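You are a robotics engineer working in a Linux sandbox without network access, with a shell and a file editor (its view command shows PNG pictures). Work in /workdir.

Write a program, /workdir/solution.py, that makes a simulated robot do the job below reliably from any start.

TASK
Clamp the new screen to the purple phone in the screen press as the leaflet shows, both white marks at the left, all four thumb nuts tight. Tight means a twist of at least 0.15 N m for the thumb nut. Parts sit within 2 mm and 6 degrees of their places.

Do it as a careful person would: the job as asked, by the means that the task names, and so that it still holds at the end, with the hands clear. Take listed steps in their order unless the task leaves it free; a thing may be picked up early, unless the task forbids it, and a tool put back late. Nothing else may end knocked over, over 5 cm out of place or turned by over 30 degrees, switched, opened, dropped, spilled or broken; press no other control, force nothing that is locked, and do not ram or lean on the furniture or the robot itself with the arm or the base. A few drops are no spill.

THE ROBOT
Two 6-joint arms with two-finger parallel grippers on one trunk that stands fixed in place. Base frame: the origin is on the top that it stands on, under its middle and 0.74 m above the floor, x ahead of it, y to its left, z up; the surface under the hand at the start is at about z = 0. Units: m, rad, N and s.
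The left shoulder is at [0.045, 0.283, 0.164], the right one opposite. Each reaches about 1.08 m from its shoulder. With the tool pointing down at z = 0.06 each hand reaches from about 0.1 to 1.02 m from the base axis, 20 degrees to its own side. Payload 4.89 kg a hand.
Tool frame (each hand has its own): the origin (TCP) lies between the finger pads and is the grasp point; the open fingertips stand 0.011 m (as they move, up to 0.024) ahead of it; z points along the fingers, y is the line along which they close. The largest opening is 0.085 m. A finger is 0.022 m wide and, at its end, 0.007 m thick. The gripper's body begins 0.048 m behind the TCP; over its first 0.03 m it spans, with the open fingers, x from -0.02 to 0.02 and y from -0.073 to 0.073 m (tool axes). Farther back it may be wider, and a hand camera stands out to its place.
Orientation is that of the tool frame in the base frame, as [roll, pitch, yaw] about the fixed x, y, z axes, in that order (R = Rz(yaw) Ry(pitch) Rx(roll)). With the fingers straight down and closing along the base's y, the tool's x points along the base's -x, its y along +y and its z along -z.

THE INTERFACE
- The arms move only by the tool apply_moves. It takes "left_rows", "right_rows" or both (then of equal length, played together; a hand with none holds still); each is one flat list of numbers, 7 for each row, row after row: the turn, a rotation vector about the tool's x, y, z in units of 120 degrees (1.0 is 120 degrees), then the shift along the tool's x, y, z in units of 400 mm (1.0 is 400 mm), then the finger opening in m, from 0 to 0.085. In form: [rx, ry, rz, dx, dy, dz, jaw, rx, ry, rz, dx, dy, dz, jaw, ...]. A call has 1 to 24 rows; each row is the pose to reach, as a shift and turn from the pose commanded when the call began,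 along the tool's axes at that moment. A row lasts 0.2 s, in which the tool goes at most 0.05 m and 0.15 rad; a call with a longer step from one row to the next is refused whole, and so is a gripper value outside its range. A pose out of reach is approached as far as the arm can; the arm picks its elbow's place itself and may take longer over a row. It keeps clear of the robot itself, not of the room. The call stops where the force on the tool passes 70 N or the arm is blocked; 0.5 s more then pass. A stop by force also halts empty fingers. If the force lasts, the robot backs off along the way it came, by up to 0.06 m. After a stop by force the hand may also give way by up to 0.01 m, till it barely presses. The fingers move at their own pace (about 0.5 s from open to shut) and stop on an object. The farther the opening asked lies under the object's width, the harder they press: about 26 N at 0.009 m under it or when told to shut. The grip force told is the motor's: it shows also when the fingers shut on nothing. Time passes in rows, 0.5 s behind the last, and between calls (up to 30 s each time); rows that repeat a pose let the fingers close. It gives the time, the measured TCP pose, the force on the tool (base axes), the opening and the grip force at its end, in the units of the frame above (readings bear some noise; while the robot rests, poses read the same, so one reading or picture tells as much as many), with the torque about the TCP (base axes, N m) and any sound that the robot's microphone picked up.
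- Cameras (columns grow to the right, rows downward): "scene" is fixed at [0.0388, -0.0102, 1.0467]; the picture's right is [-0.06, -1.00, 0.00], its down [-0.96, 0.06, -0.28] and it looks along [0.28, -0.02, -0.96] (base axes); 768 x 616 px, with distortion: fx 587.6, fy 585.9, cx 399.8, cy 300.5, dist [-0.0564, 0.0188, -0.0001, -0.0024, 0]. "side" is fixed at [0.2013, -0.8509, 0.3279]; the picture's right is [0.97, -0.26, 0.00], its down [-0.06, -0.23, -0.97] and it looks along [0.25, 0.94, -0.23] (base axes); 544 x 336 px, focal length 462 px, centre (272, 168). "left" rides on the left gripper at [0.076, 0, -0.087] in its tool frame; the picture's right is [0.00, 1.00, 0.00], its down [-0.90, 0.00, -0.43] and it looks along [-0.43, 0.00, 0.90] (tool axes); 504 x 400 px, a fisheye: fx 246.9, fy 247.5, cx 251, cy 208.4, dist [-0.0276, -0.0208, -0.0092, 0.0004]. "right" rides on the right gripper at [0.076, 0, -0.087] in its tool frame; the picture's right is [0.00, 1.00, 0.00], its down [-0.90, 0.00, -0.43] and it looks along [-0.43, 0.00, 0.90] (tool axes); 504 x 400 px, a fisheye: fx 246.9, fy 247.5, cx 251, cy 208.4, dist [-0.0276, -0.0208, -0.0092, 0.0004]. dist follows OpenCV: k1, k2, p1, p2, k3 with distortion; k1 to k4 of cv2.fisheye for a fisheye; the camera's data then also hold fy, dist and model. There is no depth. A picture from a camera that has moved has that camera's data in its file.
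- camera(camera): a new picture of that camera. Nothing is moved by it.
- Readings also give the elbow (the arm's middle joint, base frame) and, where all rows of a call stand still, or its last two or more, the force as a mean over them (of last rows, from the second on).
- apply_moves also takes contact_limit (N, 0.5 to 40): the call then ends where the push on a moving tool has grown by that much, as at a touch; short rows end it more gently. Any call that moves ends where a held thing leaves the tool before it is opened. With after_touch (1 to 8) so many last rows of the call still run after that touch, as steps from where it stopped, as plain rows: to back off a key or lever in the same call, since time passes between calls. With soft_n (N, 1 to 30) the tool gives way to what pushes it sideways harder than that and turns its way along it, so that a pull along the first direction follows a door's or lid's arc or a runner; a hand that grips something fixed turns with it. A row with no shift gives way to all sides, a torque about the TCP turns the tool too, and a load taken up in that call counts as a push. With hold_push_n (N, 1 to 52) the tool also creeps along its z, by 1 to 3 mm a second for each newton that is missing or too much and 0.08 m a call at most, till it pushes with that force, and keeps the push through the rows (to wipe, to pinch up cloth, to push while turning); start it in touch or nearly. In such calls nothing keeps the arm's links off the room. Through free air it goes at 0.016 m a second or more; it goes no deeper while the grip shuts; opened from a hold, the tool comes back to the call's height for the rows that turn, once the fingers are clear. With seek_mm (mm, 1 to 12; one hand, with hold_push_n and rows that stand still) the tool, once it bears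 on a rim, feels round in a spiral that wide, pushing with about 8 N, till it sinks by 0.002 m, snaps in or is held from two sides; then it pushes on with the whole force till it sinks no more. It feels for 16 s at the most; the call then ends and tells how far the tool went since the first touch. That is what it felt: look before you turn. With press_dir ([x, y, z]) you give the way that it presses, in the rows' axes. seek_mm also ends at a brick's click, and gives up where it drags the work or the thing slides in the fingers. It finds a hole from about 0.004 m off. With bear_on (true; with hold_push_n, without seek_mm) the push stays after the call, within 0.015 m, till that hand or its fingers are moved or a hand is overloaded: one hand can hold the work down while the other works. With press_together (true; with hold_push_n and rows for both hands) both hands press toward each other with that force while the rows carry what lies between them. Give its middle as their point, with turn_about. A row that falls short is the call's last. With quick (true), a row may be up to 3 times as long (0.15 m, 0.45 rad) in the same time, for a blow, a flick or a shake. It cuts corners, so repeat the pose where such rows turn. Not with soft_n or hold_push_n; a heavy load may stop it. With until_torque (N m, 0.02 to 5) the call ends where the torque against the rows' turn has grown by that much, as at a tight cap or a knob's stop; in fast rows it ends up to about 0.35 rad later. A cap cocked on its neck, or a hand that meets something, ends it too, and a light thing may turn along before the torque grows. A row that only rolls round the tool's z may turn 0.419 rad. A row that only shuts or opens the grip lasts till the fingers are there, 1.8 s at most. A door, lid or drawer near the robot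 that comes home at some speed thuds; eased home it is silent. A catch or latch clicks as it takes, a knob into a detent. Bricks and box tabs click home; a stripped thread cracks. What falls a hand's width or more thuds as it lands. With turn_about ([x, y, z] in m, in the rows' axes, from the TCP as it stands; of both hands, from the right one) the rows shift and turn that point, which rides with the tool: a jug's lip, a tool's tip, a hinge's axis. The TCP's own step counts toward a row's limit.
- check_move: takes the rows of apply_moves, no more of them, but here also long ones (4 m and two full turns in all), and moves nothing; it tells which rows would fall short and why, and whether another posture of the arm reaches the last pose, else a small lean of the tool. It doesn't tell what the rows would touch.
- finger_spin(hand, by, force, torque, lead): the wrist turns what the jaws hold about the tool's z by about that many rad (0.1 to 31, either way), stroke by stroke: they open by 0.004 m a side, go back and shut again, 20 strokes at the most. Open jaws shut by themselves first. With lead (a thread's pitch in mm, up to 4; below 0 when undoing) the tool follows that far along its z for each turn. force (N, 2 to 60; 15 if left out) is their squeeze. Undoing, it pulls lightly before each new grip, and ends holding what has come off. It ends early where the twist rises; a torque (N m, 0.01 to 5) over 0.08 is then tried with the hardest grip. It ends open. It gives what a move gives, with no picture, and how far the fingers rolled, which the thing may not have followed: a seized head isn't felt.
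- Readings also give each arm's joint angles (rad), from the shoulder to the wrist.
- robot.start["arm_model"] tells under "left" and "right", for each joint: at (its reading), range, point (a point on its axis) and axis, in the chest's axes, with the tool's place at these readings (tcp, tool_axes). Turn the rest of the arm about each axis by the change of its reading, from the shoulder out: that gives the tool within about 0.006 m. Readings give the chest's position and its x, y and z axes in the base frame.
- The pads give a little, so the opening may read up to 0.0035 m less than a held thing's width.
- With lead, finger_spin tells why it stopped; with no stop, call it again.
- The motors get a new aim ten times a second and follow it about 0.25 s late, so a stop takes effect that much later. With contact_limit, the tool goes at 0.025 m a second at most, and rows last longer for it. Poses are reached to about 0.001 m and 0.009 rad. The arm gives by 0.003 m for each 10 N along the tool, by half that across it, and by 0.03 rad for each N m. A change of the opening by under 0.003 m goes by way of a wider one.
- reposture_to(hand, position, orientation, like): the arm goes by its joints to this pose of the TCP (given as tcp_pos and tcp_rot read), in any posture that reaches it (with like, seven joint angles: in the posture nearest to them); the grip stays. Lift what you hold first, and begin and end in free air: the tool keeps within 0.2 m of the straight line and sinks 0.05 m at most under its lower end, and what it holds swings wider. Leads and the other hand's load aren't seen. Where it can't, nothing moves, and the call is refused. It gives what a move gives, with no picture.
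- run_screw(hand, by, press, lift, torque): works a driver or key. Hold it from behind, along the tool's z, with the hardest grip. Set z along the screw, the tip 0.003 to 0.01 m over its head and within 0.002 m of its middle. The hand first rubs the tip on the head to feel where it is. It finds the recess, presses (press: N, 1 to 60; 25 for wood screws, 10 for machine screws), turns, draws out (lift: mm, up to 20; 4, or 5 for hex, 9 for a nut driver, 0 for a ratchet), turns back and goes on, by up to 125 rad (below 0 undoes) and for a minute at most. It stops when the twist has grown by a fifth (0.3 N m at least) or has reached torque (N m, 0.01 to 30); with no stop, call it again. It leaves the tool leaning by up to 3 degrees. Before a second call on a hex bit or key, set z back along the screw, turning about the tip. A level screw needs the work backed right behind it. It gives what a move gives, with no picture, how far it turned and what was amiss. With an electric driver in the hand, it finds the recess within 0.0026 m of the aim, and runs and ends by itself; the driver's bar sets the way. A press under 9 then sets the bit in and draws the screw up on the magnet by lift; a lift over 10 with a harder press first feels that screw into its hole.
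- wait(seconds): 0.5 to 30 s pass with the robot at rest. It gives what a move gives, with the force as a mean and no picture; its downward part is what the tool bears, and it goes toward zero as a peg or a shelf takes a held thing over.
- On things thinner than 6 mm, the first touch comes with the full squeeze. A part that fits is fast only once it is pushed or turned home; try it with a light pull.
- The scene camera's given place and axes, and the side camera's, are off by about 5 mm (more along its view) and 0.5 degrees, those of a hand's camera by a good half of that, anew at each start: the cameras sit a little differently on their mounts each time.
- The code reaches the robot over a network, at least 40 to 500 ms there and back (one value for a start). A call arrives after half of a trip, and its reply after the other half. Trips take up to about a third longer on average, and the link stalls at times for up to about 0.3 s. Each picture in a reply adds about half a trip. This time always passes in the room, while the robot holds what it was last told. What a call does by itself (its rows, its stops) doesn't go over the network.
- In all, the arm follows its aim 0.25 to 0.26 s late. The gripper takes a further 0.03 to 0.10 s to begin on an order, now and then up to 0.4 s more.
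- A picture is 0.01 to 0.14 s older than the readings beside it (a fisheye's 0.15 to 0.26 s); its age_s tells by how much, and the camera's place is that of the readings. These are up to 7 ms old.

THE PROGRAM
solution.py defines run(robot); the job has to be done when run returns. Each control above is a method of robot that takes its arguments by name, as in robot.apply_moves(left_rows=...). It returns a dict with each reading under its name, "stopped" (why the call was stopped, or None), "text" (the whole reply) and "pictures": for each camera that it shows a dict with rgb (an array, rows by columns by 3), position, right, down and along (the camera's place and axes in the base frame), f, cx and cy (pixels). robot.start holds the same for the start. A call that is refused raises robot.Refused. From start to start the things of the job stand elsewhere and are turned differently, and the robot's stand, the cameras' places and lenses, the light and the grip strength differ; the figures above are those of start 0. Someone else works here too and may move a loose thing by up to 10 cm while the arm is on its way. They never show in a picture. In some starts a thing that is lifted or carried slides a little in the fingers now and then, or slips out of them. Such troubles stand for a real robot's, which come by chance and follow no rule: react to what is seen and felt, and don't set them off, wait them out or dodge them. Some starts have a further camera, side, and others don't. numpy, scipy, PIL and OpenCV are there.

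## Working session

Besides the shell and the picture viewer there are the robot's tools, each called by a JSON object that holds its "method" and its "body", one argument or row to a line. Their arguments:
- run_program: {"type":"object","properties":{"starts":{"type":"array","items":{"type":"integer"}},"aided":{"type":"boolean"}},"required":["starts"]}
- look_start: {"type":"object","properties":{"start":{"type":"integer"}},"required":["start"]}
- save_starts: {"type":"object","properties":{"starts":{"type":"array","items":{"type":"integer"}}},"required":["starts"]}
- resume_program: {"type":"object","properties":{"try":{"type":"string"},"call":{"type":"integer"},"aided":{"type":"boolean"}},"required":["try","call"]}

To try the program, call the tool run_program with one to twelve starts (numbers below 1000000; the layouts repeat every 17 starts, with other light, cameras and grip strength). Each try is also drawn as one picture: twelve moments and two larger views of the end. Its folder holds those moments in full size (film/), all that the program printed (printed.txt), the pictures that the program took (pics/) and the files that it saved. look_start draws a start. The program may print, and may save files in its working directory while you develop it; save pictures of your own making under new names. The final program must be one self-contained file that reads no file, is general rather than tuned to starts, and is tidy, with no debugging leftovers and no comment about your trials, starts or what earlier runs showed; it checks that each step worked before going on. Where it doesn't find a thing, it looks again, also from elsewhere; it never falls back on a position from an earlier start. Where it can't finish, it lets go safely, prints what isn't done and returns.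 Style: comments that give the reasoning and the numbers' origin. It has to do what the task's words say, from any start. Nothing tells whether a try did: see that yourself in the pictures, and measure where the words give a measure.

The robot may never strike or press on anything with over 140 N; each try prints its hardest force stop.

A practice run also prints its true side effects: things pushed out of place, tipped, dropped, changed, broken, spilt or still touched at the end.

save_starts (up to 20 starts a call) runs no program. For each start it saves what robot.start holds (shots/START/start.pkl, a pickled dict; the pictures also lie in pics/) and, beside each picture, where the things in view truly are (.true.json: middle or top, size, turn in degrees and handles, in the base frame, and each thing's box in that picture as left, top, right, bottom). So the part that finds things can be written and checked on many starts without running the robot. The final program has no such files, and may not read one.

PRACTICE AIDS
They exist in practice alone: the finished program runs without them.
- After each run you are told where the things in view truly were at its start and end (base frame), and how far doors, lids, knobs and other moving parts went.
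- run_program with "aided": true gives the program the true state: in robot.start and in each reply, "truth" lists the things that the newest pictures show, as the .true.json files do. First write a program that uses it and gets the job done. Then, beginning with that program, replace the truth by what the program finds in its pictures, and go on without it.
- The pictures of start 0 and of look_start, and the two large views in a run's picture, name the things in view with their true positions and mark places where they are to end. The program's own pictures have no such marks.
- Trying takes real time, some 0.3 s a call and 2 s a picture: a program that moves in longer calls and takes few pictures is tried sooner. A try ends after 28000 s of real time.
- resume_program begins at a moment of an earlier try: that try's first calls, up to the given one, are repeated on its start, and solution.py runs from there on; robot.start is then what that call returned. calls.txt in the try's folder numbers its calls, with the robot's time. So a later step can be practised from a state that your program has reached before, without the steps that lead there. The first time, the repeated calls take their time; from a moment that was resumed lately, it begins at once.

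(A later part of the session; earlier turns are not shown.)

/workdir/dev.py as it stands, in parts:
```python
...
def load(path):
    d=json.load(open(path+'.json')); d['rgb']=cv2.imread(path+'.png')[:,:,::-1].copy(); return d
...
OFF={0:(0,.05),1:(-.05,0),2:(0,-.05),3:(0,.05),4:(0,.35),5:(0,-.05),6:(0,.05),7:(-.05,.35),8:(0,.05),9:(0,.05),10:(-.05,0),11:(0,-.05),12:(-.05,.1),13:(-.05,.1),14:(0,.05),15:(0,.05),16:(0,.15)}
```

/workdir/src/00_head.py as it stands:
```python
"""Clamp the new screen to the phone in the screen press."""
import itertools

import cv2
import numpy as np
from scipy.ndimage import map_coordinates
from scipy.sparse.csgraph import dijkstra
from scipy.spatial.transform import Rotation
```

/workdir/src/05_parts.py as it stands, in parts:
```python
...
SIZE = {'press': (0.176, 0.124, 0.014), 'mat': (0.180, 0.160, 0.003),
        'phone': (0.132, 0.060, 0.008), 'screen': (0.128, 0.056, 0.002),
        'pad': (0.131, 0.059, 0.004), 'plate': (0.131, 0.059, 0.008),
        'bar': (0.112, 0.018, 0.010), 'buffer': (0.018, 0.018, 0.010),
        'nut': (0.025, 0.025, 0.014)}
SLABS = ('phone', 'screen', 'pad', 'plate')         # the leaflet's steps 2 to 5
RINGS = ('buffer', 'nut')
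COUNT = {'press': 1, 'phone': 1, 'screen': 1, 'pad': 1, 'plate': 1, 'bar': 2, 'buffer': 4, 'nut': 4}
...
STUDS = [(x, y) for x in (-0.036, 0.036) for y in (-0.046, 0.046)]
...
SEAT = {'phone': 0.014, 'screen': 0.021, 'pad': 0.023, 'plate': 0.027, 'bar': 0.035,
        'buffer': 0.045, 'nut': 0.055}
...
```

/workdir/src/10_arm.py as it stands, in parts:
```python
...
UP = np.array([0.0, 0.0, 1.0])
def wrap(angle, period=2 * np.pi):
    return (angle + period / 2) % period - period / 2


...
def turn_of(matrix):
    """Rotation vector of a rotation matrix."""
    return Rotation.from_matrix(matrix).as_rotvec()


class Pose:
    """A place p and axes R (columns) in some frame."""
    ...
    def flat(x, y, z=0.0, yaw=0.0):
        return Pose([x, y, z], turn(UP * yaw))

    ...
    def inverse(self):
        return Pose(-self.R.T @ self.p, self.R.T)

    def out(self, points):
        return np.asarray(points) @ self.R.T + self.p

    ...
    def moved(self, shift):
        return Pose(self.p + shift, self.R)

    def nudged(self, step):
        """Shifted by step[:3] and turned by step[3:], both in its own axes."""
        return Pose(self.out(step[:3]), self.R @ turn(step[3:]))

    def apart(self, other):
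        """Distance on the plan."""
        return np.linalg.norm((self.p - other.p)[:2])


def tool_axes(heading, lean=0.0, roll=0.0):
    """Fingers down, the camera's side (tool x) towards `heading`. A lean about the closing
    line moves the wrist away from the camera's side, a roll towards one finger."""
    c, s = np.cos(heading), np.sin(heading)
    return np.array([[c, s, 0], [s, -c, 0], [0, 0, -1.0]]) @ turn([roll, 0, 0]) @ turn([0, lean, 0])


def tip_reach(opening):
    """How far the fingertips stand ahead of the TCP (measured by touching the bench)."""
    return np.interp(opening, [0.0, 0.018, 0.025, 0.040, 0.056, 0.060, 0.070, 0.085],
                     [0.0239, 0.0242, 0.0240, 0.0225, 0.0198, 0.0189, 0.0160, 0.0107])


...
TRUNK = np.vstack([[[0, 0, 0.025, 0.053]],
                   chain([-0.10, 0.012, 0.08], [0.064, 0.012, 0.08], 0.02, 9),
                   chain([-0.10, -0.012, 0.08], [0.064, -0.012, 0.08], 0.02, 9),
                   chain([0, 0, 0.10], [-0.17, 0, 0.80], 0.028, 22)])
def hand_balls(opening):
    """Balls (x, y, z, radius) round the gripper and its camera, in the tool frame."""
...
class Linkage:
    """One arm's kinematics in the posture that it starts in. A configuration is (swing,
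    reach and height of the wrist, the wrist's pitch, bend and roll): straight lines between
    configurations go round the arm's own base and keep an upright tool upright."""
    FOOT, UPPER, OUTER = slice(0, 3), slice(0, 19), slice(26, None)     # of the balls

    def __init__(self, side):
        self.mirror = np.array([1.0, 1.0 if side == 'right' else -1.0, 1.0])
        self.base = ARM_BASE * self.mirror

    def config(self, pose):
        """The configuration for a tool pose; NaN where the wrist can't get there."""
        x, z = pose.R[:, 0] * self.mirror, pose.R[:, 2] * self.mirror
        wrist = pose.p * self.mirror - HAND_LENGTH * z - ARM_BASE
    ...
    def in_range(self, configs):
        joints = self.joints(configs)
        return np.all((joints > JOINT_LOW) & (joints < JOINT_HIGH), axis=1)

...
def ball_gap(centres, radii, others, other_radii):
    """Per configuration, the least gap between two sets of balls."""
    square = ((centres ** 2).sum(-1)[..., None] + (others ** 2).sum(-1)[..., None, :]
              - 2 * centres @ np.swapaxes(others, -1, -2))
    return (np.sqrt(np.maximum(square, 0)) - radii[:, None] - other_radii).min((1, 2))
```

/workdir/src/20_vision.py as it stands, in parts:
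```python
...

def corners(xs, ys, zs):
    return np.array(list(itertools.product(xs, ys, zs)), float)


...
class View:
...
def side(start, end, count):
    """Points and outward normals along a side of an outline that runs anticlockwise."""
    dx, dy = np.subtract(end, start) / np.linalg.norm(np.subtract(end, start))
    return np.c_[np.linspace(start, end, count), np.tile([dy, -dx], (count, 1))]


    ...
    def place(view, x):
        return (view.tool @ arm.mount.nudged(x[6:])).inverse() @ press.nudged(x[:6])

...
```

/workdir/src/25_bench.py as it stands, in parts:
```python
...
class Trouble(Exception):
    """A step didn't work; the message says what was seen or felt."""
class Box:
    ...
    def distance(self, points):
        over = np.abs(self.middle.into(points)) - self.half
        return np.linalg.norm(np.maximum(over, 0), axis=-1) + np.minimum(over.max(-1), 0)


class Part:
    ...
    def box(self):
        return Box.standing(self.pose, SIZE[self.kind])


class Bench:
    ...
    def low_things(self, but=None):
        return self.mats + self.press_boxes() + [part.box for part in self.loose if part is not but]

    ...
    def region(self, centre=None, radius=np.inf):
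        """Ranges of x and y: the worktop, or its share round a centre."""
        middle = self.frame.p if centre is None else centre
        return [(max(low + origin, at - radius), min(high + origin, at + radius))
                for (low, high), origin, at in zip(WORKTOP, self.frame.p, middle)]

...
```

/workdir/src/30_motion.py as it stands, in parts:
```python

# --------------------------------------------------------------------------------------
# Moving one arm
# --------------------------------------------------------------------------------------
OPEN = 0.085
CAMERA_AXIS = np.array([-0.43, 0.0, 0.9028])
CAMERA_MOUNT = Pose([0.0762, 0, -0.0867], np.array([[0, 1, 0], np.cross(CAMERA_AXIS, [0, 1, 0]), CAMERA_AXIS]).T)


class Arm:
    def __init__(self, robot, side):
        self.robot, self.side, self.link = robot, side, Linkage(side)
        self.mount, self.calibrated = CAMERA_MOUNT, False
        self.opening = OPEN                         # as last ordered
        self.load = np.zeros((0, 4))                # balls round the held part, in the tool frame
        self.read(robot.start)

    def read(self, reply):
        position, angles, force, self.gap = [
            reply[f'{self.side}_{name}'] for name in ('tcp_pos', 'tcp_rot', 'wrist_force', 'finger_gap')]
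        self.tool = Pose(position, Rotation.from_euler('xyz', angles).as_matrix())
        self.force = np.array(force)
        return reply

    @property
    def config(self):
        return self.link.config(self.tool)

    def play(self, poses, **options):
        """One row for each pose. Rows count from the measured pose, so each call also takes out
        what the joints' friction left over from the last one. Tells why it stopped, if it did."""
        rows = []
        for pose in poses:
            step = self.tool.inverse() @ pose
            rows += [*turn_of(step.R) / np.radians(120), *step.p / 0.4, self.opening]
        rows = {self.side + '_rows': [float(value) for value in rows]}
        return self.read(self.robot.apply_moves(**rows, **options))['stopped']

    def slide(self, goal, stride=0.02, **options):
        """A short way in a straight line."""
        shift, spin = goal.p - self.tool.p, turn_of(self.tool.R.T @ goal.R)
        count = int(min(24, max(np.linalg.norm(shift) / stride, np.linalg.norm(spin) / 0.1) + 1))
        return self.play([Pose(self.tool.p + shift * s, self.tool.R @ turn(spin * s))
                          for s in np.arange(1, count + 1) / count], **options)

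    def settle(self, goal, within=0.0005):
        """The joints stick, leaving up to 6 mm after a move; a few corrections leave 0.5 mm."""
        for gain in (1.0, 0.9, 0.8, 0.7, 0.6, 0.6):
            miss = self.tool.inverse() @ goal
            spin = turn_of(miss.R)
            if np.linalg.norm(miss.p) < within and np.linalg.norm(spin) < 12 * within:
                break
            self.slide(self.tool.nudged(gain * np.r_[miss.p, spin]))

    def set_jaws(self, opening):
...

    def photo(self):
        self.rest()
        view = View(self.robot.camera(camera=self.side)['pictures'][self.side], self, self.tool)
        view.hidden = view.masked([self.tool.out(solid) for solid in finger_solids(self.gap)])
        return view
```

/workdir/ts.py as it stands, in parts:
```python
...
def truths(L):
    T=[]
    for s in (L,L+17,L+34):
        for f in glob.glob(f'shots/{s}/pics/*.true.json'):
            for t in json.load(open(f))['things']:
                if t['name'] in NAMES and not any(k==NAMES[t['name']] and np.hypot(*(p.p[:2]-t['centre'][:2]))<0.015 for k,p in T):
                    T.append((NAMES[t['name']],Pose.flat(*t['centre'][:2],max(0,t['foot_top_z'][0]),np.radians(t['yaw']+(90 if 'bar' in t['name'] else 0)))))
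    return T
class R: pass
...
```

```bash
cd /workdir; python - <<'EOF'
s=open('/workdir/src/30_motion.py').read()
s=s[:s.index('    def photo(self):')].rstrip()+'\n'
s=s.replace('''        self.load = np.zeros((0, 4))                # balls round the held part, in the tool frame
''','''        self.load = None                            # the held part, in the tool frame
''')
s=s.replace('''        return self.read(self.robot.apply_moves(**rows, **options))['stopped']
''','''        stopped = self.read(self.robot.apply_moves(**rows, **options))['stopped']
        if self.load and self.gap < 0.6 * SIZE[self.load.kind][1]:
            raise Trouble(f'the {self.load.kind} slipped out of the fingers')
        return stopped
''')
s=s.replace('''        for gain in (1.0, 0.9, 0.8, 0.7, 0.6, 0.6):
            miss = self.tool.inverse() @ goal
            spin = turn_of(miss.R)
            if np.linalg.norm(miss.p) < within and np.linalg.norm(spin) < 12 * within:
                break
            self.slide(self.tool.nudged(gain * np.r_[miss.p, spin]))
''','''        for gain in (1.0, 0.8, 0.7, 0.6):
            miss = self.tool.inverse() @ goal
            if np.linalg.norm(miss.p) < within and np.abs(turn_of(miss.R)).max() < 0.008:
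                break
            self.slide(self.towards(goal, gain))

    def towards(self, goal, gain=1.0):
        """The aim for a correction. The wrist's joints move in jumps of 0.009 rad, so asking
        for less than half of that would only make them hunt."""
        miss = self.tool.inverse() @ goal
        spin = turn_of(miss.R)
        return self.tool.nudged(gain * np.r_[miss.p, spin * (np.abs(spin) > 0.006)])
''')
s+='''

# --------------------------------------------------------------------------------------
# Keeping clear of the room, the trunk and the other arm
# --------------------------------------------------------------------------------------
TRAVEL = 0.115                  # TCP height at which fingers and load clear the finished press
FLOOR = 0.074                   # nothing of the hand or its load dips under this on the way
# The robot refuses poses whose balls come nearer than about this to its own links, its
# other arm and its trunk. The last margin covers the furniture's uncertain place.
OWN_GAP, ARM_GAP, TRUNK_GAP, ROOM_GAP = 0.040, 0.045, 0.012, 0.008
# Upright poses to pass through or wait in: swing, reach and height of the wrist.
WAYPOINTS = corners(np.arange(-1.2, 2.1, 0.4), (0.22, 0.32, 0.45, 0.58), (0.22, 0.34, 0.46))
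STRIDES = np.array([0.5, 1.0, 1.0, 0.2, 0.2, 0.06])  # what a change of configuration costs


def carried(opening, load=None):
    """Balls round the hand and what it holds, in the tool frame."""
    if load is None:
        return hand_balls(opening)
    length, width, height = SIZE[load.kind]
    spots = load.pose.out(corners(np.linspace(-0.5, 0.5, 5) * (length - 0.008),
                                  np.array([-0.5, 0.5]) * (width - 0.008), [height / 2]))
    return np.vstack([hand_balls(opening), np.c_[spots, np.full(len(spots), 0.007)]])


class Planner:
    def __init__(self, bench, arms):
        self.bench, self.arms = bench, arms

    def other(self, arm):
        return self.arms[arm is self.arms[0]]

    @staticmethod
    def body(arm):
        centres, radii = arm.link.balls(arm.config, carried(arm.opening if arm.load is None else arm.gap, arm.load))
        return centres[0], radii

    def slack(self, arm, configs, hand, both=False):
        """Per configuration, the room left beyond the margins. Unless `both`, the other arm
        is taken to be out of the way, but for its foot."""
        configs = np.atleast_2d(configs)
        allowed = np.isfinite(configs).all(1)
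        configs = np.nan_to_num(configs)
        centres, radii = arm.link.balls(configs, hand)
        others, other_radii = self.body(self.other(arm))
        count = None if both else Linkage.FOOT
        moving, outer, inner = slice(Linkage.FOOT, None), slice(Linkage.OUTER, None), slice(Linkage.INNER)
        links = slice(Linkage.INNER, -len(hand))
        gaps = [ball_gap(centres[:, outer], radii[outer], centres[:, inner], radii[inner]) - OWN_GAP,
                ball_gap(centres, radii, others[:count], other_radii[:count]) - ARM_GAP,
                ball_gap(centres, radii, TRUNK[:, :3], TRUNK[:, 3]) - TRUNK_GAP,
                (centres[:, links, 2] - radii[links]).min(1) - FLOOR]
        gaps += [(box.distance(centres[:, moving]) - radii[moving]).min(1) - ROOM_GAP for box in self.bench.furniture]
        return np.where(allowed & arm.link.in_range(configs), np.min(gaps, 0), -1.0)

    def cost(self, arm, poses, hand, low=()):
        """How awkward it is to work at these tool poses, the first of them among the `low`
        things; infinite if it can't be done. The weights make a close shave by 5 mm count as
        much as a lean of a radian or a long way round."""
        configs = np.array([arm.link.config(pose) for pose in poses])
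        slack = self.slack(arm, configs, hand).min()
        if slack < 0:
            return np.inf
        balls = poses[0].out(hand[:, :3])
        gap = min([(box.distance(balls) - hand[:, 3]).min() for box in low], default=1.0)
        return (30 * max(0.025 - slack, 0) + 200 * max(0.004 - gap, 0) + np.arccos(min(-poses[0].R[2, 2], 1))
                + 0.5 * np.linalg.norm((configs[-1] - arm.config) * STRIDES))

    @staticmethod
    def line(arm, start, end):
        """Configurations along a straight line, a row apart: 0.04 m and 0.13 rad at most."""
        count = 1
        while True:
            configs = np.linspace(start, end, count + 1)
            places, axes = arm.link.frames(configs)[-2:]
            turns = np.arccos(np.clip(((axes[1:] * axes[:-1]).sum((1, 2)) - 1) / 2, -1, 1))
            excess = max(np.linalg.norm(np.diff(places, axis=0), axis=1).max() / 0.04, turns.max() / 0.13)
            if excess <= 1:
                return configs
            count = int(count * excess) + 1

    def route(self, arm, goal, both):
        """Configurations to pass on the way to the configuration `goal`, or None. The shortest
        way over the waypoints is checked leg by leg, and a blocked leg struck out."""
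        start, hand = arm.config, carried(arm.opening if arm.load is None else arm.gap, arm.load)
        near = corners([0], (-0.07, 0, 0.07), (0, 0.08), [0], [0], [0])
        nodes = np.vstack([start, goal, start + near, goal + near] + [
            np.c_[WAYPOINTS, np.tile([0, np.pi / 2, end[5]], (len(WAYPOINTS), 1))] for end in (start, goal)])
        slack = self.slack(arm, nodes, hand, both)
        usable = (slack > 0.015) | (np.arange(len(nodes)) < 2)
        nodes, slack = nodes[usable], slack[usable]
        if slack[1] < 0:
            return None
        lengths = np.linalg.norm((nodes[:, None] - nodes) * STRIDES, axis=-1) + 0.12

        def passable(i, j):
            configs = self.line(arm, nodes[i], nodes[j])
            configs = np.vstack([configs, (configs[1:] + configs[:-1]) / 2])
            places, axes = arm.link.frames(configs)[-2:]
            lowest = (places[:, 2:] + axes[:, 2] @ hand[:, :3].T - hand[:, 3]).min(1)
            # On the way the hand strays by some 8 mm, but a tight start or goal must be left or reached.
            return (self.slack(arm, configs, hand, both).min() > min(0.012, slack[i], slack[j]) - 0.002
                    and lowest.min() > min(FLOOR, lowest[0] - 0.002))

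        checked = set()
        for _ in range(500):
            total, before = dijkstra(lengths, indices=0, return_predecessors=True)
            if np.isinf(total[1]):
                break
            path = [1]
            while path[0]:
                path.insert(0, before[path[0]])
            blocked = next((leg for leg in zip(path, path[1:]) if leg not in checked and not passable(*leg)), None)
            if blocked is None:
                return nodes[path]
            checked.update(zip(path, path[1:path.index(blocked[1])]))
            lengths[blocked] = 0
        return None

    def follow(self, arm, route):
        """Leg by leg, so that the motors' lag cuts no corner."""
        for end in route[1:]:
            while True:
                configs = self.line(arm, arm.config, end)[1:]
                poses = [arm.link.pose(config) for config in configs[:22]]     # under half a turn a call
                stopped = arm.play(poses)
                if stopped or np.linalg.norm(arm.tool.p - poses[-1].p) > 0.02:
                    raise Trouble(f'the {arm.side} arm fell short on its way ({stopped or "out of reach"})')
                if len(configs) <= 22:
                    break

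    def stand_aside(self, arm, centres, radii):
        """Move an arm to a waypoint well away from these balls, unless it is so already."""
        hand = carried(OPEN)
        spots = np.c_[WAYPOINTS, np.tile([0, np.pi / 2, arm.config[5]], (len(WAYPOINTS), 1))]
        spots = np.vstack([arm.config, spots[self.slack(arm, spots, hand) > 0.02]])
        own, own_radii = arm.link.balls(spots, hand)
        gaps = np.array([ball_gap(balls[None, Linkage.INNER:], own_radii[Linkage.INNER:], centres, radii)[0] for balls in own])
        shoulders = ball_gap(own[:, Linkage.FOOT:Linkage.INNER], own_radii[Linkage.FOOT:Linkage.INNER], centres, radii)
        merit = (np.minimum(gaps, 0.25) + 5 * np.minimum(np.minimum(gaps, shoulders), 0.07)
                 - 0.1 * np.linalg.norm((spots - spots[0]) * STRIDES, axis=1))
        if gaps[0] > 0.10 and shoulders[0] > 0.07:
            return
        for k in np.argsort(-merit)[:6]:
            route = self.route(arm, spots[k], True) if k else spots[:1]
            if route is not None:
                return self.follow(arm, route)

    def travel(self, arm, pose, then=()):
        """Take an arm to a tool pose, after clearing the other from its way and from the
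        poses that it will work at `then`."""
        goal = arm.link.config(pose)
        route = self.route(arm, goal, False)
        if route is not None:
            swept = [np.linspace(a, b, 5)[1:] for a, b in zip(route, route[1:])] + [arm.link.config(p) for p in then]
            centres, radii = arm.link.balls(np.vstack(swept), carried(OPEN))
            self.stand_aside(self.other(arm), centres.reshape(-1, 3), np.tile(radii, len(centres)))
            route = self.route(arm, goal, True)
        if route is None:
            raise Trouble(f'no clear way for the {arm.side} arm')
        self.follow(arm, route)
'''
open('/workdir/src/30_motion.py','w').write(s)
s=open('/workdir/src/10_arm.py').read()
s=s.replace("    FOOT, UPPER, OUTER = slice(0, 3), slice(0, 19), slice(26, None)     # of the balls\n","    FOOT, INNER, OUTER = 3, 15, 26                  # the balls up to the shoulder, elbow and wrist\n").replace('_frames','frames')
open('/workdir/src/10_arm.py','w').write(s)
EOF
cat > src/35_grips.py <<'EOF'


# --------------------------------------------------------------------------------------
# Choosing grips
# --------------------------------------------------------------------------------------
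# Height of the shut fingertips over a part's underside: low enough to hold it well, high
# enough to clear what it is set on. The 2 mm screen is safe only with the tips a bit below it.
TIP_HEIGHT = {'phone': 0.0015, 'screen': -0.001, 'pad': 0.0, 'plate': 0.0015,
              'bar': 0.0025, 'buffer': 0.0025, 'nut': 0.003}
LEANS = (0.0, 0.3, -0.3, 0.55, -0.55, 0.8, -0.8)
HALF_TURN = Pose.flat(0, 0, 0, np.pi)


def opening_for(kind):
    """Wide enough to go over a part with 7 mm to spare on each side."""
    return SIZE[kind][1] + 0.014


def holds(kind, lean):
    """Tool poses, in a part's frame, that grip it across its width. A leaning finger holds by
    its lower corner. A bar is light enough to be taken off its middle."""
    headings = np.arange(16) * np.pi / 8 if kind in RINGS else (0, np.pi)
    corner = [-0.007 * np.sign(lean), 0, tip_reach(SIZE[kind][1])]
    height = TIP_HEIGHT[kind] + 0.004 * abs(np.sin(lean))
    for heading, x in itertools.product(headings, (0, 0.025, -0.025) if kind == 'bar' else [0]):
        axes = tool_axes(heading, lean)
        yield Pose([x, 0, height] - axes @ corner, axes)


def alike(kind, pose):
    """The poses in which a part is as good as in this one."""
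    count = 12 if kind in RINGS else 1 if kind in ('phone', 'screen') else 2
    return [pose @ Pose.flat(0, 0, 0, 2 * np.pi * k / count) for k in range(count)]


def way_up(pose, direction):
    """Poses from this one along a direction up to the travelling height."""
    length = max(TRAVEL - pose.p[2], 0.02) / direction[2]
    return [pose.moved(direction * length * share) for share in (0, 0.3, 0.65, 1)]


def way_out(grip):
    return way_up(grip, -grip.R[:, 2])


class Chooser:
    """Picks the arm and the tool poses that leave the most room."""

    def __init__(self, bench, planner):
        self.bench, self.planner = bench, planner
        self.failed = []                            # (arm, tool pose) of grips that didn't work

    def above(self, foot, but=None):
        """The low things that fingers could meet beside a part standing at this height."""
        return [box for box in self.bench.low_things(but) if box.top > foot + 0.0025]

    def pick_cost(self, arm, part, hold, low):
        grip = part.pose @ hold
        tried = sum(other is arm and pose.apart(grip) < 0.02 and np.linalg.norm(turn_of(pose.R.T @ grip.R)) < 0.5
                    for other, pose in self.failed)
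        return (self.planner.cost(arm, way_out(grip), carried(opening_for(part.kind)), low)
                + 20 * abs(hold.p[0]) * (part.kind == 'bar') + tried)

    def placing(self, arm, load, seats):
        """(cost, seat) of the best of these places for a held part."""
        hand, options = carried(opening_for(load.kind)), [(np.inf, None)]
        for seat in seats:
            low = self.above(seat.p[2])
            for pose in alike(load.kind, seat):
                options.append((self.planner.cost(arm, way_up(pose @ load.pose.inverse(), UP), hand, low), pose))
        return min(options, key=lambda option: option[0])

    def picking(self, part, seats, arms, leans=LEANS):
        """(cost, arm, hold, direct) for a part. It isn't direct where that hold can't reach any
        seat, so that the part has to be set down on the way and taken anew."""
        best = (np.inf, None, None, False)
        low = self.above(part.pose.p[2], part)
        for lean, arm in itertools.product(leans, arms):
            if abs(lean) > best[0]:
                break
            options = sorted(((self.pick_cost(arm, part, hold, low), hold) for hold in holds(part.kind, lean)),
                             key=lambda option: option[0])
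            for cost, hold in options[:1 if part.kind in RINGS else None]:
                if cost < best[0]:
                    spinnable = part.kind != 'nut' or lean == 0
                    onward = self.placing(arm, Part(part.kind, hold.inverse()), seats)[0] if spinnable else np.inf
                    total = cost + min(onward, 2.5)
                    if total < best[0]:
                        best = (total, arm, hold, onward < 2.5)
        return best

    def resting_place(self, arm, seats):
        """A bare spot where the arm can set its load down and from which some arm can take it
        upright to a seat."""
        kind, here = arm.load.kind, arm.tool @ arm.load.pose
        things = self.bench.low_things() + self.bench.furniture
        xs, ys = self.bench.region()
        spots = corners(np.arange(xs[0] + 0.12, xs[1], 0.025), np.arange(*ys, 0.025), [0])
        room = np.min([box.distance(spots) for box in things], 0) - SIZE[kind][0] / 2
        spots = spots[room > 0.025]
        order = np.linalg.norm(spots - self.bench.press.p, axis=1) + 0.5 * np.linalg.norm(spots - here.p, axis=1)
        best = (np.inf, None)
        for spot in spots[np.argsort(order)[:150:3]]:
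            cost, pose = self.placing(arm, arm.load, [Pose.flat(*spot, here.yaw + k) for k in
                                                     ([0] if kind in RINGS else (0, np.pi / 2, np.pi))])
            if cost < best[0]:
                onward, _, _, direct = self.picking(Part(kind, pose), seats, self.planner.arms, [0.0])
                if direct and cost + onward < best[0]:
                    best = (cost + onward, pose)
            if best[0] < 1.5 + np.arccos(min(-arm.tool.R[2, 2], 1)):
                break
        return best[1]

    def viewpoints(self, point, distance, arms):
        """(cost, arm, tool pose) with the point that far along the tool's axis, best first."""
        options = []
        for arm, heading, lean in itertools.product(arms, np.arange(8) * np.pi / 4, (0.0, 0.35, -0.35, 0.7)):
            axes = tool_axes(heading, lean)
            pose = Pose(point - axes[:, 2] * distance / np.cos(lean), axes)
            options.append((self.planner.cost(arm, [pose], carried(OPEN)), arm, pose))
        return sorted((option for option in options if np.isfinite(option[0])), key=lambda option: option[0])
EOF
cat > tp.py <<'EOF'
# planner test with true places and a kinematic stand-in for the robot
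from ts import *
exec(open('src/35_grips.py').read())
np.set_printoptions(precision=2,suppress=True,linewidth=200)
LEAF={0:(.519,-.038),1:(.532,.042),2:(.553,-.04),3:(.545,0),4:(.55,-.003),5:(.503,.027),6:(.545,-.009),7:(.532,.057),8:(.546,0),9:(.55,0),10:(.554,.021),11:(.512,.059),12:(.541,0),13:(.535,.013),14:(.532,.03),15:(.543,0),16:(.5,.069)}
def fake(arm,poses,**k): arm.tool=poses[-1]; arm.rows+=len(poses); arm.calls+=1
Arm.play=fake
for L in map(int,sys.argv[1:]):
    r=R(); r.start=pickle.load(open(f'shots/{L}/start.pkl','rb')); arms=[Arm(r,h) for h in ('left','right')]; o=OFF[L]
    for a in arms: a.rows=a.calls=0
    b=Bench(Pose.flat(0.335+o[0],o[1]),Pose.flat(LEAF[L][0]+o[0],LEAF[L][1]+o[1])); T=truths(L)
    b.press=[p for k,p in T if k=='press'][0]
    if abs(wrap(b.press.yaw+np.pi/2))>0.7: b.press=Pose.flat(*b.press.p,-np.pi/2)
    b.loose=[Part(k,p) for k,p in T if k not in('press','leaflet')]
    pl=Planner(b,arms); ch=Chooser(b,pl); out=f'L{L}: '; t0=time.time()
    for kind in SLABS+('bar',)+RINGS:
        local=[Pose.flat(0,0,SEAT[kind])] if kind in SLABS else [Pose.flat(x,0,SEAT[kind],np.pi/2) for x in (-.036,.036)] if kind=='bar' else [Pose.flat(x,y,SEAT[kind]) for x,y in STUDS]
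        queue=[p for p in b.loose if p.kind==kind][:COUNT[kind]]
        while queue:
            part=queue.pop(0); seats=[b.press@s for s in local]
            try:
                c,arm,hold,direct=ch.picking(part,seats,arms)
                if arm is None: out+=f'\n  !!{kind}{part.pose.p} NO GRIP\n'; continue
                g=part.pose@hold; lean=np.arccos(min(1,-g.R[2,2]))
                out+=f"{kind[:2]}:{arm.side[0]}{c:.1f}"+(f'/{lean:.2f}' if lean>0.01 else '')+(f'@{hold.p[0]:.3f}' if kind=='bar' and abs(hold.p[0])>.02 else '')+('' if direct else '>')+' '
                arm.opening=opening_for(kind); pl.travel(arm,way_out(g)[-1],way_out(g)); arm.load=Part(kind,hold.inverse()); arm.gap=SIZE[kind][1]; b.loose.remove(part)
                seat=ch.placing(arm,arm.load,seats)[1] if direct else ch.resting_place(arm,seats)
                if seat is None: out+='\n  !!NO SPOT\n'; arm.load=None; continue
                w=way_up(seat@hold,UP); pl.travel(arm,w[-1],w); arm.load=None
                if direct: k=int(np.argmin([s.apart(seat) for s in seats])); b.fitted.append(Part(kind,local.pop(k)))
                else: p=Part(kind,seat); b.loose.append(p); queue.insert(0,p); out+=f'{seat.p[:2]}'
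            except Trouble as e: out+=f'\n  !!{e}\n'; arm.load=None
    print(out,f'| rows {sum(a.rows for a in arms)} calls {sum(a.calls for a in arms)} {time.time()-t0:.0f}s',flush=True)
EOF
export OMP_NUM_THREADS=1; (python tp.py $(seq 0 2 16) > tmp/o1 2>&1 & python tp.py $(seq 1 2 16) > tmp/o2 2>&1; wait); cat tmp/o1 tmp/o2
```

```text
Traceback (most recent call last):
  File "/workdir/tp.py", line 26, in <module>
    arm.opening=opening_for(kind); pl.travel(arm,way_out(g)[-1],way_out(g)); arm.load=Part(kind,hold.inverse()); arm.gap=SIZE[kind][1]; b.loose.remove(part)
                                   ~~~~~~~~~^^^^^^^^^^^^^^^^^^^^^^^^^^^^^^^
  File "<string>", line 1013, in travel
  File "<string>", line 946, in route
TypeError: corners() takes 3 positional arguments but 6 were given
Traceback (most recent call last):
  File "/workdir/tp.py", line 26, in <module>
    arm.opening=opening_for(kind); pl.travel(arm,way_out(g)[-1],way_out(g)); arm.load=Part(kind,hold.inverse()); arm.gap=SIZE[kind][1]; b.loose.remove(part)
                                   ~~~~~~~~~^^^^^^^^^^^^^^^^^^^^^^^^^^^^^^^
  File "<string>", line 1013, in travel
  File "<string>", line 946, in route
TypeError: corners() takes 3 positional arguments but 6 were given
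```

```bash
cd /workdir; python - <<'EOF'
s=open('/workdir/src/20_vision.py').read()
s=s.replace('''def corners(xs, ys, zs):
    return np.array(list(itertools.product(xs, ys, zs)), float)''','''def corners(*values):
    """Every combination of the values given for each coordinate."""
    return np.array(list(itertools.product(*values)), float)''')
open('/workdir/src/20_vision.py','w').write(s)
EOF
export OMP_NUM_THREADS=1; (python tp.py $(seq 0 2 16) > tmp/o1 2>&1 & python tp.py $(seq 1 2 16) > tmp/o2 2>&1; wait); cat tmp/o1 tmp/o2
```

```text
Still running in the background as job /tmp/bash_jobs.1000/33d86996f24e (pid 2480).
```

```bash
cd /workdir; cat tmp/o1 tmp/o2; kill -- -$(cat /tmp/bash_jobs.1000/33d86996f24e/pid); export OMP_NUM_THREADS=1; timeout -s INT 40 python -m cProfile -s cumtime tp.py 3 2>&1 | head -40 | cut -c1-160
```

```text
L0: ph:r0.5 sc:r0.1 pa:r0.2 pl:r0.1 ba:r0.1 ba:r0.2 bu:r0.2 
  !!no clear way for the right arm
bu:l0.4 bu:l0.5 bu:l0.8 nu:l0.1 nu:l0.1 nu:l0.5 nu:l0.3  | rows 265 calls 32 46s
L2: ph:l0.5 sc:l0.1 pa:l0.1 pl:l0.1 ba:l0.2 ba:l0.7@0.025 bu:l0.8/0.30 bu:l0.4 bu:l0.2 bu:l0.1 nu:l0.1 nu:l0.1 nu:l0.3 nu:r0.8  | rows 269 calls 33 13s
L4: ph:l0.6 sc:l0.2 pa:l0.2 pl:l0.2 ba:r0.6 ba:r0.4 bu:l2.5/0.55 bu:l1.3/0.30 bu:l0.9/0.30 bu:l0.2 nu:l0.1 nu:l0.1 nu:l0.2 nu:l4.2/0.80> [0.46 0.22]nu:l0.4  | rows 509 calls 49 17s
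L6: ph:r0.4 sc:r0.1 pa:r0.2 pl:r0.2 ba:r0.2 ba:r0.1 bu:r0.1 bu:r0.1 bu:r0.1 bu:r0.1 nu:r0.1 nu:r0.1 nu:r0.3 nu:r0.7  | rows 244 calls 32 46s
L8: ph:r0.6 sc:r0.1 pa:r0.2 pl:r0.2 ba:r1.1@-0.025 ba:r0.1 bu:r0.2 bu:r0.2 bu:r0.1 bu:r0.1 nu:r0.0 nu:r0.1 nu:r0.2 nu:r0.6  | rows 271 calls 35 117s
L10: ph:r0.5 
  !!no clear way for the right arm
sc:l0.4 pa:l0.1 pl:l0.1 ba:l0.1 ba:l0.5 bu:l0.3 bu:l0.2 bu:l0.2 bu:l0.1 nu:l0.1 nu:l0.1 nu:l0.2 nu:l0.3  | rows 234 calls 30 20s
L12: ph:r0.5 sc:r0.1 pa:r0.2 pl:r0.2 ba:r1.3@-0.025 ba:r0.1 bu:r0.1 bu:r0.1 bu:r1.2 bu:r0.1 nu:r0.2 nu:r0.1 nu:r0.1 nu:r0.6  | rows 242 calls 31 21s
L14: ph:r0.5 sc:r0.1 pa:r0.2 pl:r0.2 ba:r0.2 
  !!no clear way for the right arm
ba:r1.5/0.30@-0.025 bu:r0.7 
  !!buffer[0.14 0.33 0.  ] NO GRIP
bu:r0.1 bu:r0.1 nu:r0.1 nu:r0.1 nu:r0.2 nu:r0.2  | rows 215 calls 29 53s
L16: ph:r0.5 sc:r0.1 pa:r0.2 pl:r0.2 ba:r0.1 ba:r1.7/0.30@0.025 bu:l1.1 bu:l0.1 bu:l0.2 bu:l0.3 nu:l0.4 nu:l0.1 nu:l0.6 nu:l0.2  | rows 292 calls 35 17s
L1: ph:r0.6 sc:r0.1 pa:l0.5 pl:l0.1 ba:r0.6 ba:r1.7/0.30@0.025 bu:r0.2 bu:r0.3 bu:r0.2 bu:r0.4 nu:r0.1 nu:r0.1 nu:r0.2 nu:r0.4  | rows 292 calls 38 23s
L3: ph:r0.4 sc:r0.1 pa:r0.2 pl:r0.2 ba:r0.2 ba:r0.2 
  !!no clear way for the right arm
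bu:r0.4 bu:r0.1 bu:r0.1 bu:r0.1 nu:r0.1 nu:r0.1 nu:r0.2 nu:r0.2  | rows 244 calls 34 80s
L5: ph:l0.5 sc:l0.1 pa:l0.1 pl:l0.1 ba:r1.8/0.30 ba:r0.2 bu:r0.3 bu:r0.2 bu:l0.4 bu:l0.1 nu:l0.1 nu:l0.5 nu:l0.2 nu:r0.9  | rows 352 calls 44 32s
L7: ph:l3.2/0.30> [0.46 0.75]ph:l0.9 sc:l0.7 pa:r0.3 pl:r0.1 
  !!no clear way for the right arm
ba:r0.1 
  !!no clear way for the right arm
ba:r0.8@0.025 
  !!no clear way for the right arm
bu:l1.3 
  !!no clear way for the left arm
bu:l1.0 
  !!no clear way for the left arm
bu:l0.9 
  !!no clear way for the left arm
bu:l2.2/0.55 
  !!no clear way for the left arm
nu:r0.1 nu:r0.3 
  !!no clear way for the right arm
nu:r0.2 
  !!no clear way for the right arm
nu:r0.2 
  !!no clear way for the right arm
 | rows 116 calls 13 414s
L9: ph:r0.5 sc:r0.1 pa:r0.2 pl:r0.2 ba:r1.3@0.025 ba:r0.1 bu:r0.2 bu:r0.2 bu:r0.1 bu:r0.1 nu:r0.1 nu:r0.1 nu:r0.2 nu:r0.3  | rows 233 calls 33 25s
         6926055 function calls (6905504 primitive calls) in 39.868 seconds

   Ordered by: cumulative time

   ncalls  tottime  percall  cumtime  percall filename:lineno(function)
       26    0.341    0.013   58.246    2.240 <string>:943(route)
       11    0.003    0.000   52.885    4.808 <string>:1010(travel)
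        1    0.000    0.000   39.871   39.871 tp.py:1(<module>)
       11    0.006    0.001   35.784    3.253 <string>:993(stand_aside)
     1725    0.033    0.000   35.737    0.021 {built-in method builtins.next}
     3265    0.025    0.000   32.757    0.010 <string>:974(<genexpr>)
     1769    0.170    0.000   32.732    0.019 <string>:957(passable)
     1893    0.657    0.000   29.994    0.016 <string>:899(slack)
     6259   10.339    0.002   11.549    0.002 <string>:232(ball_gap)
    17749    1.780    0.000    9.417    0.001 <string>:699(distance)
   154080    7.071    0.000    7.071    0.000 {method 'reduce' of 'numpy.ufunc' objects}
     3807    1.071    0.000    6.725    0.002 <string>:210(balls)
    10899    1.685    0.000    5.808    0.001 <string>:182(frames)
    37552    1.407    0.000    4.384    0.000 numeric.py:1556(cross)
       64    0.009    0.000    4.199    0.066 __init__.py:1(<module>)
     1780    0.270    0.000    3.987    0.002 <string>:930(line)
     1892    0.030    0.000    3.944    0.002 <string>:894(body)
    28842    0.059    0.000    3.792    0.000 {method 'max' of 'numpy.ndarray' objects}
    28842    0.028    0.000    3.733    0.000 _methods.py:41(_amax)
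   139297    0.936    0.000    3.356    0.000 numeric.py:1482(moveaxis)
    35707    1.426    0.000    3.065    0.000 function_base.py:26(linspace)
    23107    0.603    0.000    2.343    0.000 _linalg.py:2623(norm)
   278594    1.320    0.000    1.982    0.000 numeric.py:1420(normalize_axis_tuple)
     1644    0.299    0.000    1.817    0.001 _validation.py:12(validate_graph)
    17749    1.708    0.000    1.716    0.000 <string>:92(into)
    542/1    0.008    0.000    1.532    1.532 <frozen importlib._bootstrap>:1349(_find_and_load)
    541/1    0.006    0.000    1.532    1.532 <frozen importlib._bootstrap>:1304(_find_and_load_unlocked)
    519/1    0.005    0.000    1.532    1.532 <frozen importlib._bootstrap>:911(_load_unlocked)
    417/1    0.003    0.000    1.532    1.532 <frozen importlib._bootstrap_external>:1017(exec_module)
   1288/3    0.004    0.000    1.531    0.510 <frozen importlib._bootstrap>:480(_call_with_frames_removed)
        1    0.000    0.000    1.529    1.529 ts.py:1(<module>)
2324/2025    0.011    0.000    1.223    0.001 <frozen importlib._bootstrap>:1398(_handle_fromlist)
   487/47    0.002    0.000    1.222    0.026 {built-in method builtins.__import__}
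        2    0.001    0.000    1.030    0.515 _support_alternative_backends.py:1(<module>)
37548/36539    0.032    0.000    0.893    0.000 {built-in method builtins.hasattr}
```

```bash
cd /workdir; python - <<'EOF'
s=open('/workdir/src/30_motion.py').read()
a=s.index('    def route(self, arm, goal, both):'); b=s.index('    def follow(self, arm, route):')
s=s[:a]+'''    def passable(self, arm, start, end, hand, both):
        configs = self.line(arm, start, end)
        configs = np.linspace(start, end, 2 * len(configs) - 1)
        slack = self.slack(arm, configs, hand, both)
        places, axes = arm.link.frames(configs)[-2:]
        lowest = (places[:, 2:] + axes[:, 2] @ hand[:, :3].T - hand[:, 3]).min(1)
        # On its way the hand strays by some 8 mm, but a tight start or goal must be left or reached.
        return (slack.min() > min(0.012, slack[0], slack[-1]) - 0.002
                and lowest.min() > min(FLOOR, lowest[0] - 0.002))

    def route(self, arm, goal, both):
        """Configurations to pass on the way to the configuration `goal`, or None. The shortest
        way in hops between waypoints is checked, a blocked hop struck out, and so on."""
        start, hand = arm.config, self.hand(arm)
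        if self.slack(arm, goal, hand, both)[0] < 0:
            return None
        if self.passable(arm, start, goal, hand, both):
            return [start, goal]
        near = corners((-0.2, 0, 0.2), (-0.07, 0, 0.07), (0, 0.08), [0], [0], [0])
        nodes = np.vstack([start + near, goal + near, upright(start[5]), upright(goal[5])])
        nodes = np.vstack([start, goal, nodes[self.slack(arm, nodes, hand, both) > 0.015]])
        lengths = np.linalg.norm((nodes[:, None] - nodes) * STRIDES, axis=-1)
        lengths += 3 * lengths ** 2 + 0.04
        verdicts = {(0, 1): False}

        def clear(i, j):
            if (i, j) not in verdicts:
                verdicts[i, j] = self.passable(arm, nodes[i], nodes[j], hand, both)
            return verdicts[i, j]

        for _ in range(120):
            total, before = dijkstra(lengths, indices=0, return_predecessors=True)
            if np.isinf(total[1]):
                break
            path = [1]
            while path[0]:
                path.insert(0, before[path[0]])
            blocked = next((hop for hop in zip(path, path[1:]) if not clear(*hop)), None)
            if blocked is None:
                short = [0]
                while short[-1] != 1:
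                    short.append(next(j for j in path[::-1] if j != short[-1] and clear(short[-1], j)))
                return nodes[short]
            lengths[blocked] = 0
        return None

'''+s[b:]
a=s.index('    def stand_aside(self')
s=s[:a]+'''    def refuges(self, arm, centres, radii):
        """Up to four waypoints well away from these balls, best first; none if the arm is so
        already. Its shoulder can't get far, so there a small gap has to do."""
        hand = self.hand(arm)
        spots = upright(arm.config[5])
        spots = np.vstack([arm.config, spots[self.slack(arm, spots, hand) > 0.02]])
        own, own_radii = arm.link.balls(spots, hand)
        inner, outer = slice(Linkage.FOOT, Linkage.INNER), slice(Linkage.INNER, None)
        near, far = np.array([[ball_gap(balls[None, some], own_radii[some], centres, radii)[0]
                               for some in (inner, outer)] for balls in own]).T
        if near[0] > 0.065 and far[0] > 0.09:
            return []
        merit = (np.minimum(far, 0.22) + 8 * np.minimum(np.minimum(near, far), 0.07)
                 - 0.12 * np.linalg.norm((spots - spots[0]) * STRIDES, axis=1))
        return [spots[k] for k in np.argsort(-merit)[:4] if merit[k] > merit[0] + 0.01]

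    def stand_aside(self, arm, centres, radii):
        """Take an arm away from these balls. False if all ways are blocked."""
        spots = self.refuges(arm, centres, radii)
        for spot in spots:
            route = self.route(arm, spot, True)
            if route is not None:
                self.follow(arm, route)
                return True
        return not spots

    def swept(self, arm, route, then=()):
        """The balls of an arm all along a route and at some further tool poses."""
        configs = [np.linspace(a, b, 4)[1:] for a, b in zip(route, route[1:])] + [arm.link.config(p) for p in then]
        centres, radii = arm.link.balls(np.vstack(configs), self.hand(arm))
        return centres.reshape(-1, 3), np.tile(radii, len(centres))

    def travel(self, arm, pose, then=()):
        """Take an arm to a tool pose, after clearing the other from its way and from the
        poses that it will work at `then`."""
        goal, other = arm.link.config(pose), self.other(arm)
        route = self.route(arm, goal, False)
        if route is not None:
            needed = self.swept(arm, route, then)
            if not self.stand_aside(other, *needed):        # then this arm has to give way first
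                self.stand_aside(arm, *self.swept(other, [other.config, self.refuges(other, *needed)[0]]))
                self.stand_aside(other, *needed)
            route = self.route(arm, goal, True)
        if route is None:
            raise Trouble(f'no clear way for the {arm.side} arm')
        self.follow(arm, route)
'''
s=s.replace('''# Upright poses to pass through or wait in: swing, reach and height of the wrist.
WAYPOINTS = corners(np.arange(-1.2, 2.1, 0.4), (0.22, 0.32, 0.45, 0.58), (0.22, 0.34, 0.46))
STRIDES = np.array([0.5, 1.0, 1.0, 0.2, 0.2, 0.06])  # what a change of configuration costs

''','''STRIDES = np.array([0.5, 1.0, 1.0, 0.2, 0.2, 0.06])  # what a change of configuration costs


def upright(roll):
    """Waypoints: configurations with the fingers down, to pass through or to wait in."""
    return corners(np.arange(-1.75, 2.0, 0.35), (0.16, 0.26, 0.38, 0.52), (0.22, 0.34, 0.48, 0.64),
                   [0], [np.pi / 2], [roll])

''')
s=s.replace('''    @staticmethod
    def body(arm):
        centres, radii = arm.link.balls(arm.config, carried(arm.opening if arm.load is None else arm.gap, arm.load))
        return centres[0], radii
''','''    @staticmethod
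    def hand(arm):
        return carried(arm.gap if arm.load else arm.opening, arm.load)

    def body(self, arm):
        centres, radii = arm.link.balls(arm.config, self.hand(arm))
        return centres[0], radii
''')
s=s.replace('''        return (30 * max(0.025 - slack, 0) + 200 * max(0.004 - gap, 0) + np.arccos(min(-poses[0].R[2, 2], 1))
                + 0.5 * np.linalg.norm((configs[-1] - arm.config) * STRIDES))''','''        across = (poses[0].p * arm.link.mirror)[1]              # into the other arm's half
        return (30 * max(0.025 - slack, 0) + 200 * max(0.004 - gap, 0) + np.arccos(min(-poses[0].R[2, 2], 1))
                + 3 * max(across - 0.12, 0) + 0.4 * np.linalg.norm((configs[-1] - arm.config) * STRIDES))''')
open('/workdir/src/30_motion.py','w').write(s)
s=open('/workdir/src/35_grips.py').read()
s=s.replace("min(onward, 2.5)","min(onward, 3)").replace("onward < 2.5","onward < 3")
open('/workdir/src/35_grips.py','w').write(s)
s=open('/workdir/src/10_arm.py').read()
s=s.replace("""    square = ((centres ** 2).sum(-1)[..., None] + (others ** 2).sum(-1)[..., None, :]
              - 2 * centres @ np.swapaxes(others, -1, -2))
    return (np.sqrt(np.maximum(square, 0)) - radii[:, None] - other_radii).min((1, 2))""","""    a, b = centres.astype(np.float32), others.astype(np.float32)
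    square = (a * a).sum(-1)[..., None] + (b * b).sum(-1)[..., None, :] - 2 * a @ np.swapaxes(b, -1, -2)
    return ((np.sqrt(np.abs(square)) - other_radii.astype(np.float32)).min(2) - radii).min(1)""")
open('/workdir/src/10_arm.py','w').write(s)
EOF
export OMP_NUM_THREADS=1; (timeout 400 python tp.py $(seq 0 2 16) > tmp/o1 2>&1 & timeout 400 python tp.py $(seq 1 2 16) > tmp/o2 2>&1; wait); cat tmp/o1 tmp/o2
```

```text
L0: ph:l0.8 sc:l0.1 pa:l0.3 pl:l0.3 ba:l0.1 ba:l0.2 bu:r0.8 bu:l0.5 bu:l0.4 bu:l0.8 nu:l0.1 nu:l0.1 nu:r0.6 nu:r0.7  | rows 304 calls 34 16s
L2: ph:l0.4 sc:l0.1 pa:l0.6 pl:l0.6 ba:l0.1 ba:l0.8@0.025 bu:l0.7/0.30 bu:l0.4 bu:l0.2 bu:l0.2 nu:l0.1 nu:l0.3 nu:l0.7 nu:r0.8  | rows 276 calls 35 15s
L4: ph:l0.5 sc:l0.1 pa:l0.2 pl:l0.1 ba:r1.6 ba:l1.0 bu:l1.5/0.55 bu:l1.2/0.30 bu:l0.8/0.30 bu:l0.2 nu:l0.1 nu:l0.1 nu:l0.2 nu:l4.6/0.80> [0.46 0.22]nu:l0.3  | rows 466 calls 45 16s
L6: ph:l0.8 sc:l0.1 pa:r0.3 pl:r0.1 ba:r0.1 ba:r0.1 bu:l0.2 bu:l0.1 bu:l0.1 bu:l0.1 nu:l0.1 nu:l0.1 nu:l0.3 nu:r0.7  | rows 260 calls 33 10s
L8: ph:l0.7 sc:l0.1 pa:l0.3 pl:l0.3 ba:l1.1@-0.025 ba:l0.1 bu:l0.1 bu:l0.1 bu:r0.7 bu:r0.1 nu:r0.0 nu:r0.1 nu:r0.1 nu:r0.5  | rows 241 calls 29 11s
L10: ph:r0.7 sc:l0.4 pa:l0.5 pl:l0.5 ba:l0.1 ba:l0.5 bu:l0.2 bu:l0.1 bu:l0.2 bu:l0.1 nu:l0.1 nu:l0.2 nu:l0.4 nu:l1.0  | rows 261 calls 31 9s
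L12: ph:r1.1 sc:r0.8 pa:r0.2 pl:r0.2 ba:r2.2@-0.025 ba:r0.4 bu:r0.4 bu:r0.1 bu:r1.3 bu:l0.7 nu:l0.2 nu:l0.1 nu:l0.1 nu:l0.5  | rows 285 calls 34 11s
L14: ph:l0.7 sc:l0.1 pa:r0.3 pl:r0.1 ba:r0.4 ba:r1.5/0.30@-0.025 bu:r0.9 
  !!buffer[0.14 0.33 0.  ] NO GRIP
bu:r0.1 bu:r0.2 nu:r0.0 nu:r0.1 nu:r0.1 nu:r0.2  | rows 238 calls 29 11s
L16: ph:r1.3 sc:l0.8 pa:l0.1 pl:l0.1 ba:l0.9/0.30 ba:l1.7/0.30@0.025 bu:l0.2 bu:l0.1 bu:l0.1 bu:l0.2 nu:l0.3 nu:l0.1 nu:l0.5 nu:l0.2  | rows 325 calls 36 8s
L1: ph:r0.8 sc:l0.3 pa:l0.5 pl:r0.4 ba:r0.1 ba:r1.6/0.30@0.025 bu:r0.2 bu:r0.2 bu:r0.4 bu:r0.4 nu:r0.1 nu:r0.1 nu:r0.2 nu:r0.4  | rows 289 calls 35 14s
L3: ph:l0.8 sc:l0.1 pa:r0.3 pl:r0.1 ba:l0.9/0.30 ba:r0.5 bu:r0.4 bu:l0.4 bu:l0.1 bu:l0.1 nu:l0.0 nu:l0.1 nu:r0.3 nu:r0.1  | rows 312 calls 38 12s
L5: ph:l0.4 sc:l0.1 pa:l0.6 pl:r0.3 ba:r1.3/0.30 ba:r0.1 bu:l0.5 bu:l0.1 bu:l0.2 bu:l0.1 nu:l0.1 nu:l0.7 nu:r0.4 nu:r0.2  | rows 309 calls 35 12s
L7: ph:l3.6/0.30> [0.46 0.75]ph:l0.9 sc:l0.7 pa:l0.7 pl:l0.6 ba:l0.2 ba:r2.5 bu:l1.4 bu:l0.3 bu:l0.5 bu:l1.6/0.55 nu:l0.1 nu:l0.3 nu:l0.3 nu:r1.4  | rows 405 calls 41 14s
L9: ph:l0.6 sc:l0.1 pa:l0.3 pl:l0.3 ba:l1.3@0.025 ba:l0.1 bu:l0.7 bu:l0.8/0.30 bu:l0.2 bu:l0.1 nu:l0.1 nu:l0.1 nu:r0.3 nu:r0.3  | rows 288 calls 33 13s
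L11: ph:l0.4 sc:l0.1 pa:l0.6 pl:r0.4 ba:r0.3 ba:r0.1 bu:l0.4 bu:l0.1 bu:l0.8/0.30 bu:l0.1 nu:l0.1 nu:l0.5 nu:l0.5 nu:r0.5  | rows 285 calls 35 9s
L13: ph:r1.2 sc:r0.7 pa:r0.1 pl:r0.1 ba:r0.3 ba:r1.8/0.30@0.025 bu:r0.4 bu:l1.3/0.30 bu:l0.1 bu:l0.2 nu:l0.0 nu:l0.2 nu:l0.6 nu:l0.6  | rows 306 calls 34 12s
L15: ph:l0.7 sc:l0.1 pa:l0.3 pl:r0.3 ba:r0.1 ba:r0.3 bu:r0.2 bu:r0.1 bu:r0.4 bu:l1.0/0.30 nu:l0.3 nu:l0.1 nu:r0.4 nu:r0.1  | rows 294 calls 35 9s
```

```bash
cd /workdir; cat > t1.py <<'EOF'
from ts import *
exec(open('src/35_grips.py').read())
np.set_printoptions(precision=3,suppress=True,linewidth=200)
L=14
r=R(); r.start=pickle.load(open(f'shots/{L}/start.pkl','rb')); arms=[Arm(r,h) for h in ('left','right')]; o=OFF[L]
b=Bench(Pose.flat(0.335+o[0],o[1]),Pose.flat(.532+o[0],.03+o[1])); T=truths(L); pl=Planner(b,arms)
p=[p for k,p in T if k=='buffer' and p.p[0]<0.15][0]; print(p.p)
p=Pose.flat(*p.p)
for arm in arms:
  for lean in LEANS:
    res=[]
    for k,h in enumerate(holds('buffer',lean)):
        cs=np.array([arm.link.config(q) for q in way_out(p@h)]); s=pl.slack(arm,cs,carried(0.032)); res.append((s.min(),k*22.5,s))
    res.sort(key=lambda x:-x[0]); print(arm.side,lean,[(round(a,3),k) for a,k,s in res[:3]],res[0][2])
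EOF
python t1.py | sed 's/np.float64//g'
```

```text
[0.135 0.332 0.   ]
left 0.0 [((-1.0), 0.0), ((-1.0), 22.5), ((-1.0), 45.0)] [-1. -1. -1. -1.]
left 0.3 [((-1.0), 0.0), ((-1.0), 22.5), ((-1.0), 45.0)] [-1. -1. -1. -1.]
left -0.3 [((-1.0), 0.0), ((-1.0), 22.5), ((-1.0), 45.0)] [-1.    -0.064 -0.057 -0.041]
left 0.55 [((-0.024), 90.0), ((-0.029), 112.5), ((-0.043), 135.0)] [-0.024 -0.011  0.011  0.029]
left -0.55 [((-0.002), 315.0), ((-0.006), 292.5), ((-0.009), 337.5)] [-0.002  0.013  0.027  0.038]
left 0.8 [((-0.002), 135.0), ((-0.003), 112.5), ((-0.01), 90.0)] [-0.002  0.027  0.06   0.083]
left -0.8 [((0.001), 315.0), ((-0.003), 292.5), ((-0.01), 270.0)] [0.001 0.027 0.06  0.083]
right 0.0 [((-0.036), 292.5), ((-0.036), 315.0), ((-0.036), 337.5)] [-0.035 -0.034 -0.036 -0.03 ]
right 0.3 [((-0.046), 180.0), ((-0.046), 202.5), ((-0.052), 90.0)] [-0.046 -0.043 -0.031 -0.013]
right -0.3 [((-0.009), 315.0), ((-0.013), 292.5), ((-0.015), 337.5)] [-0.009 -0.003  0.007  0.016]
right 0.55 [((-0.028), 180.0), ((-0.029), 90.0), ((-0.03), 157.5)] [-0.028 -0.017  0.004  0.022]
right -0.55 [((-0.007), 315.0), ((-0.011), 292.5), ((-0.014), 337.5)] [-0.007  0.008  0.029  0.045]
right 0.8 [((-0.004), 135.0), ((-0.008), 112.5), ((-0.011), 157.5)] [-0.004  0.022  0.055  0.085]
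right -0.8 [((-0.004), 315.0), ((-0.008), 292.5), ((-0.011), 337.5)] [-0.004  0.022  0.055  0.085]
```

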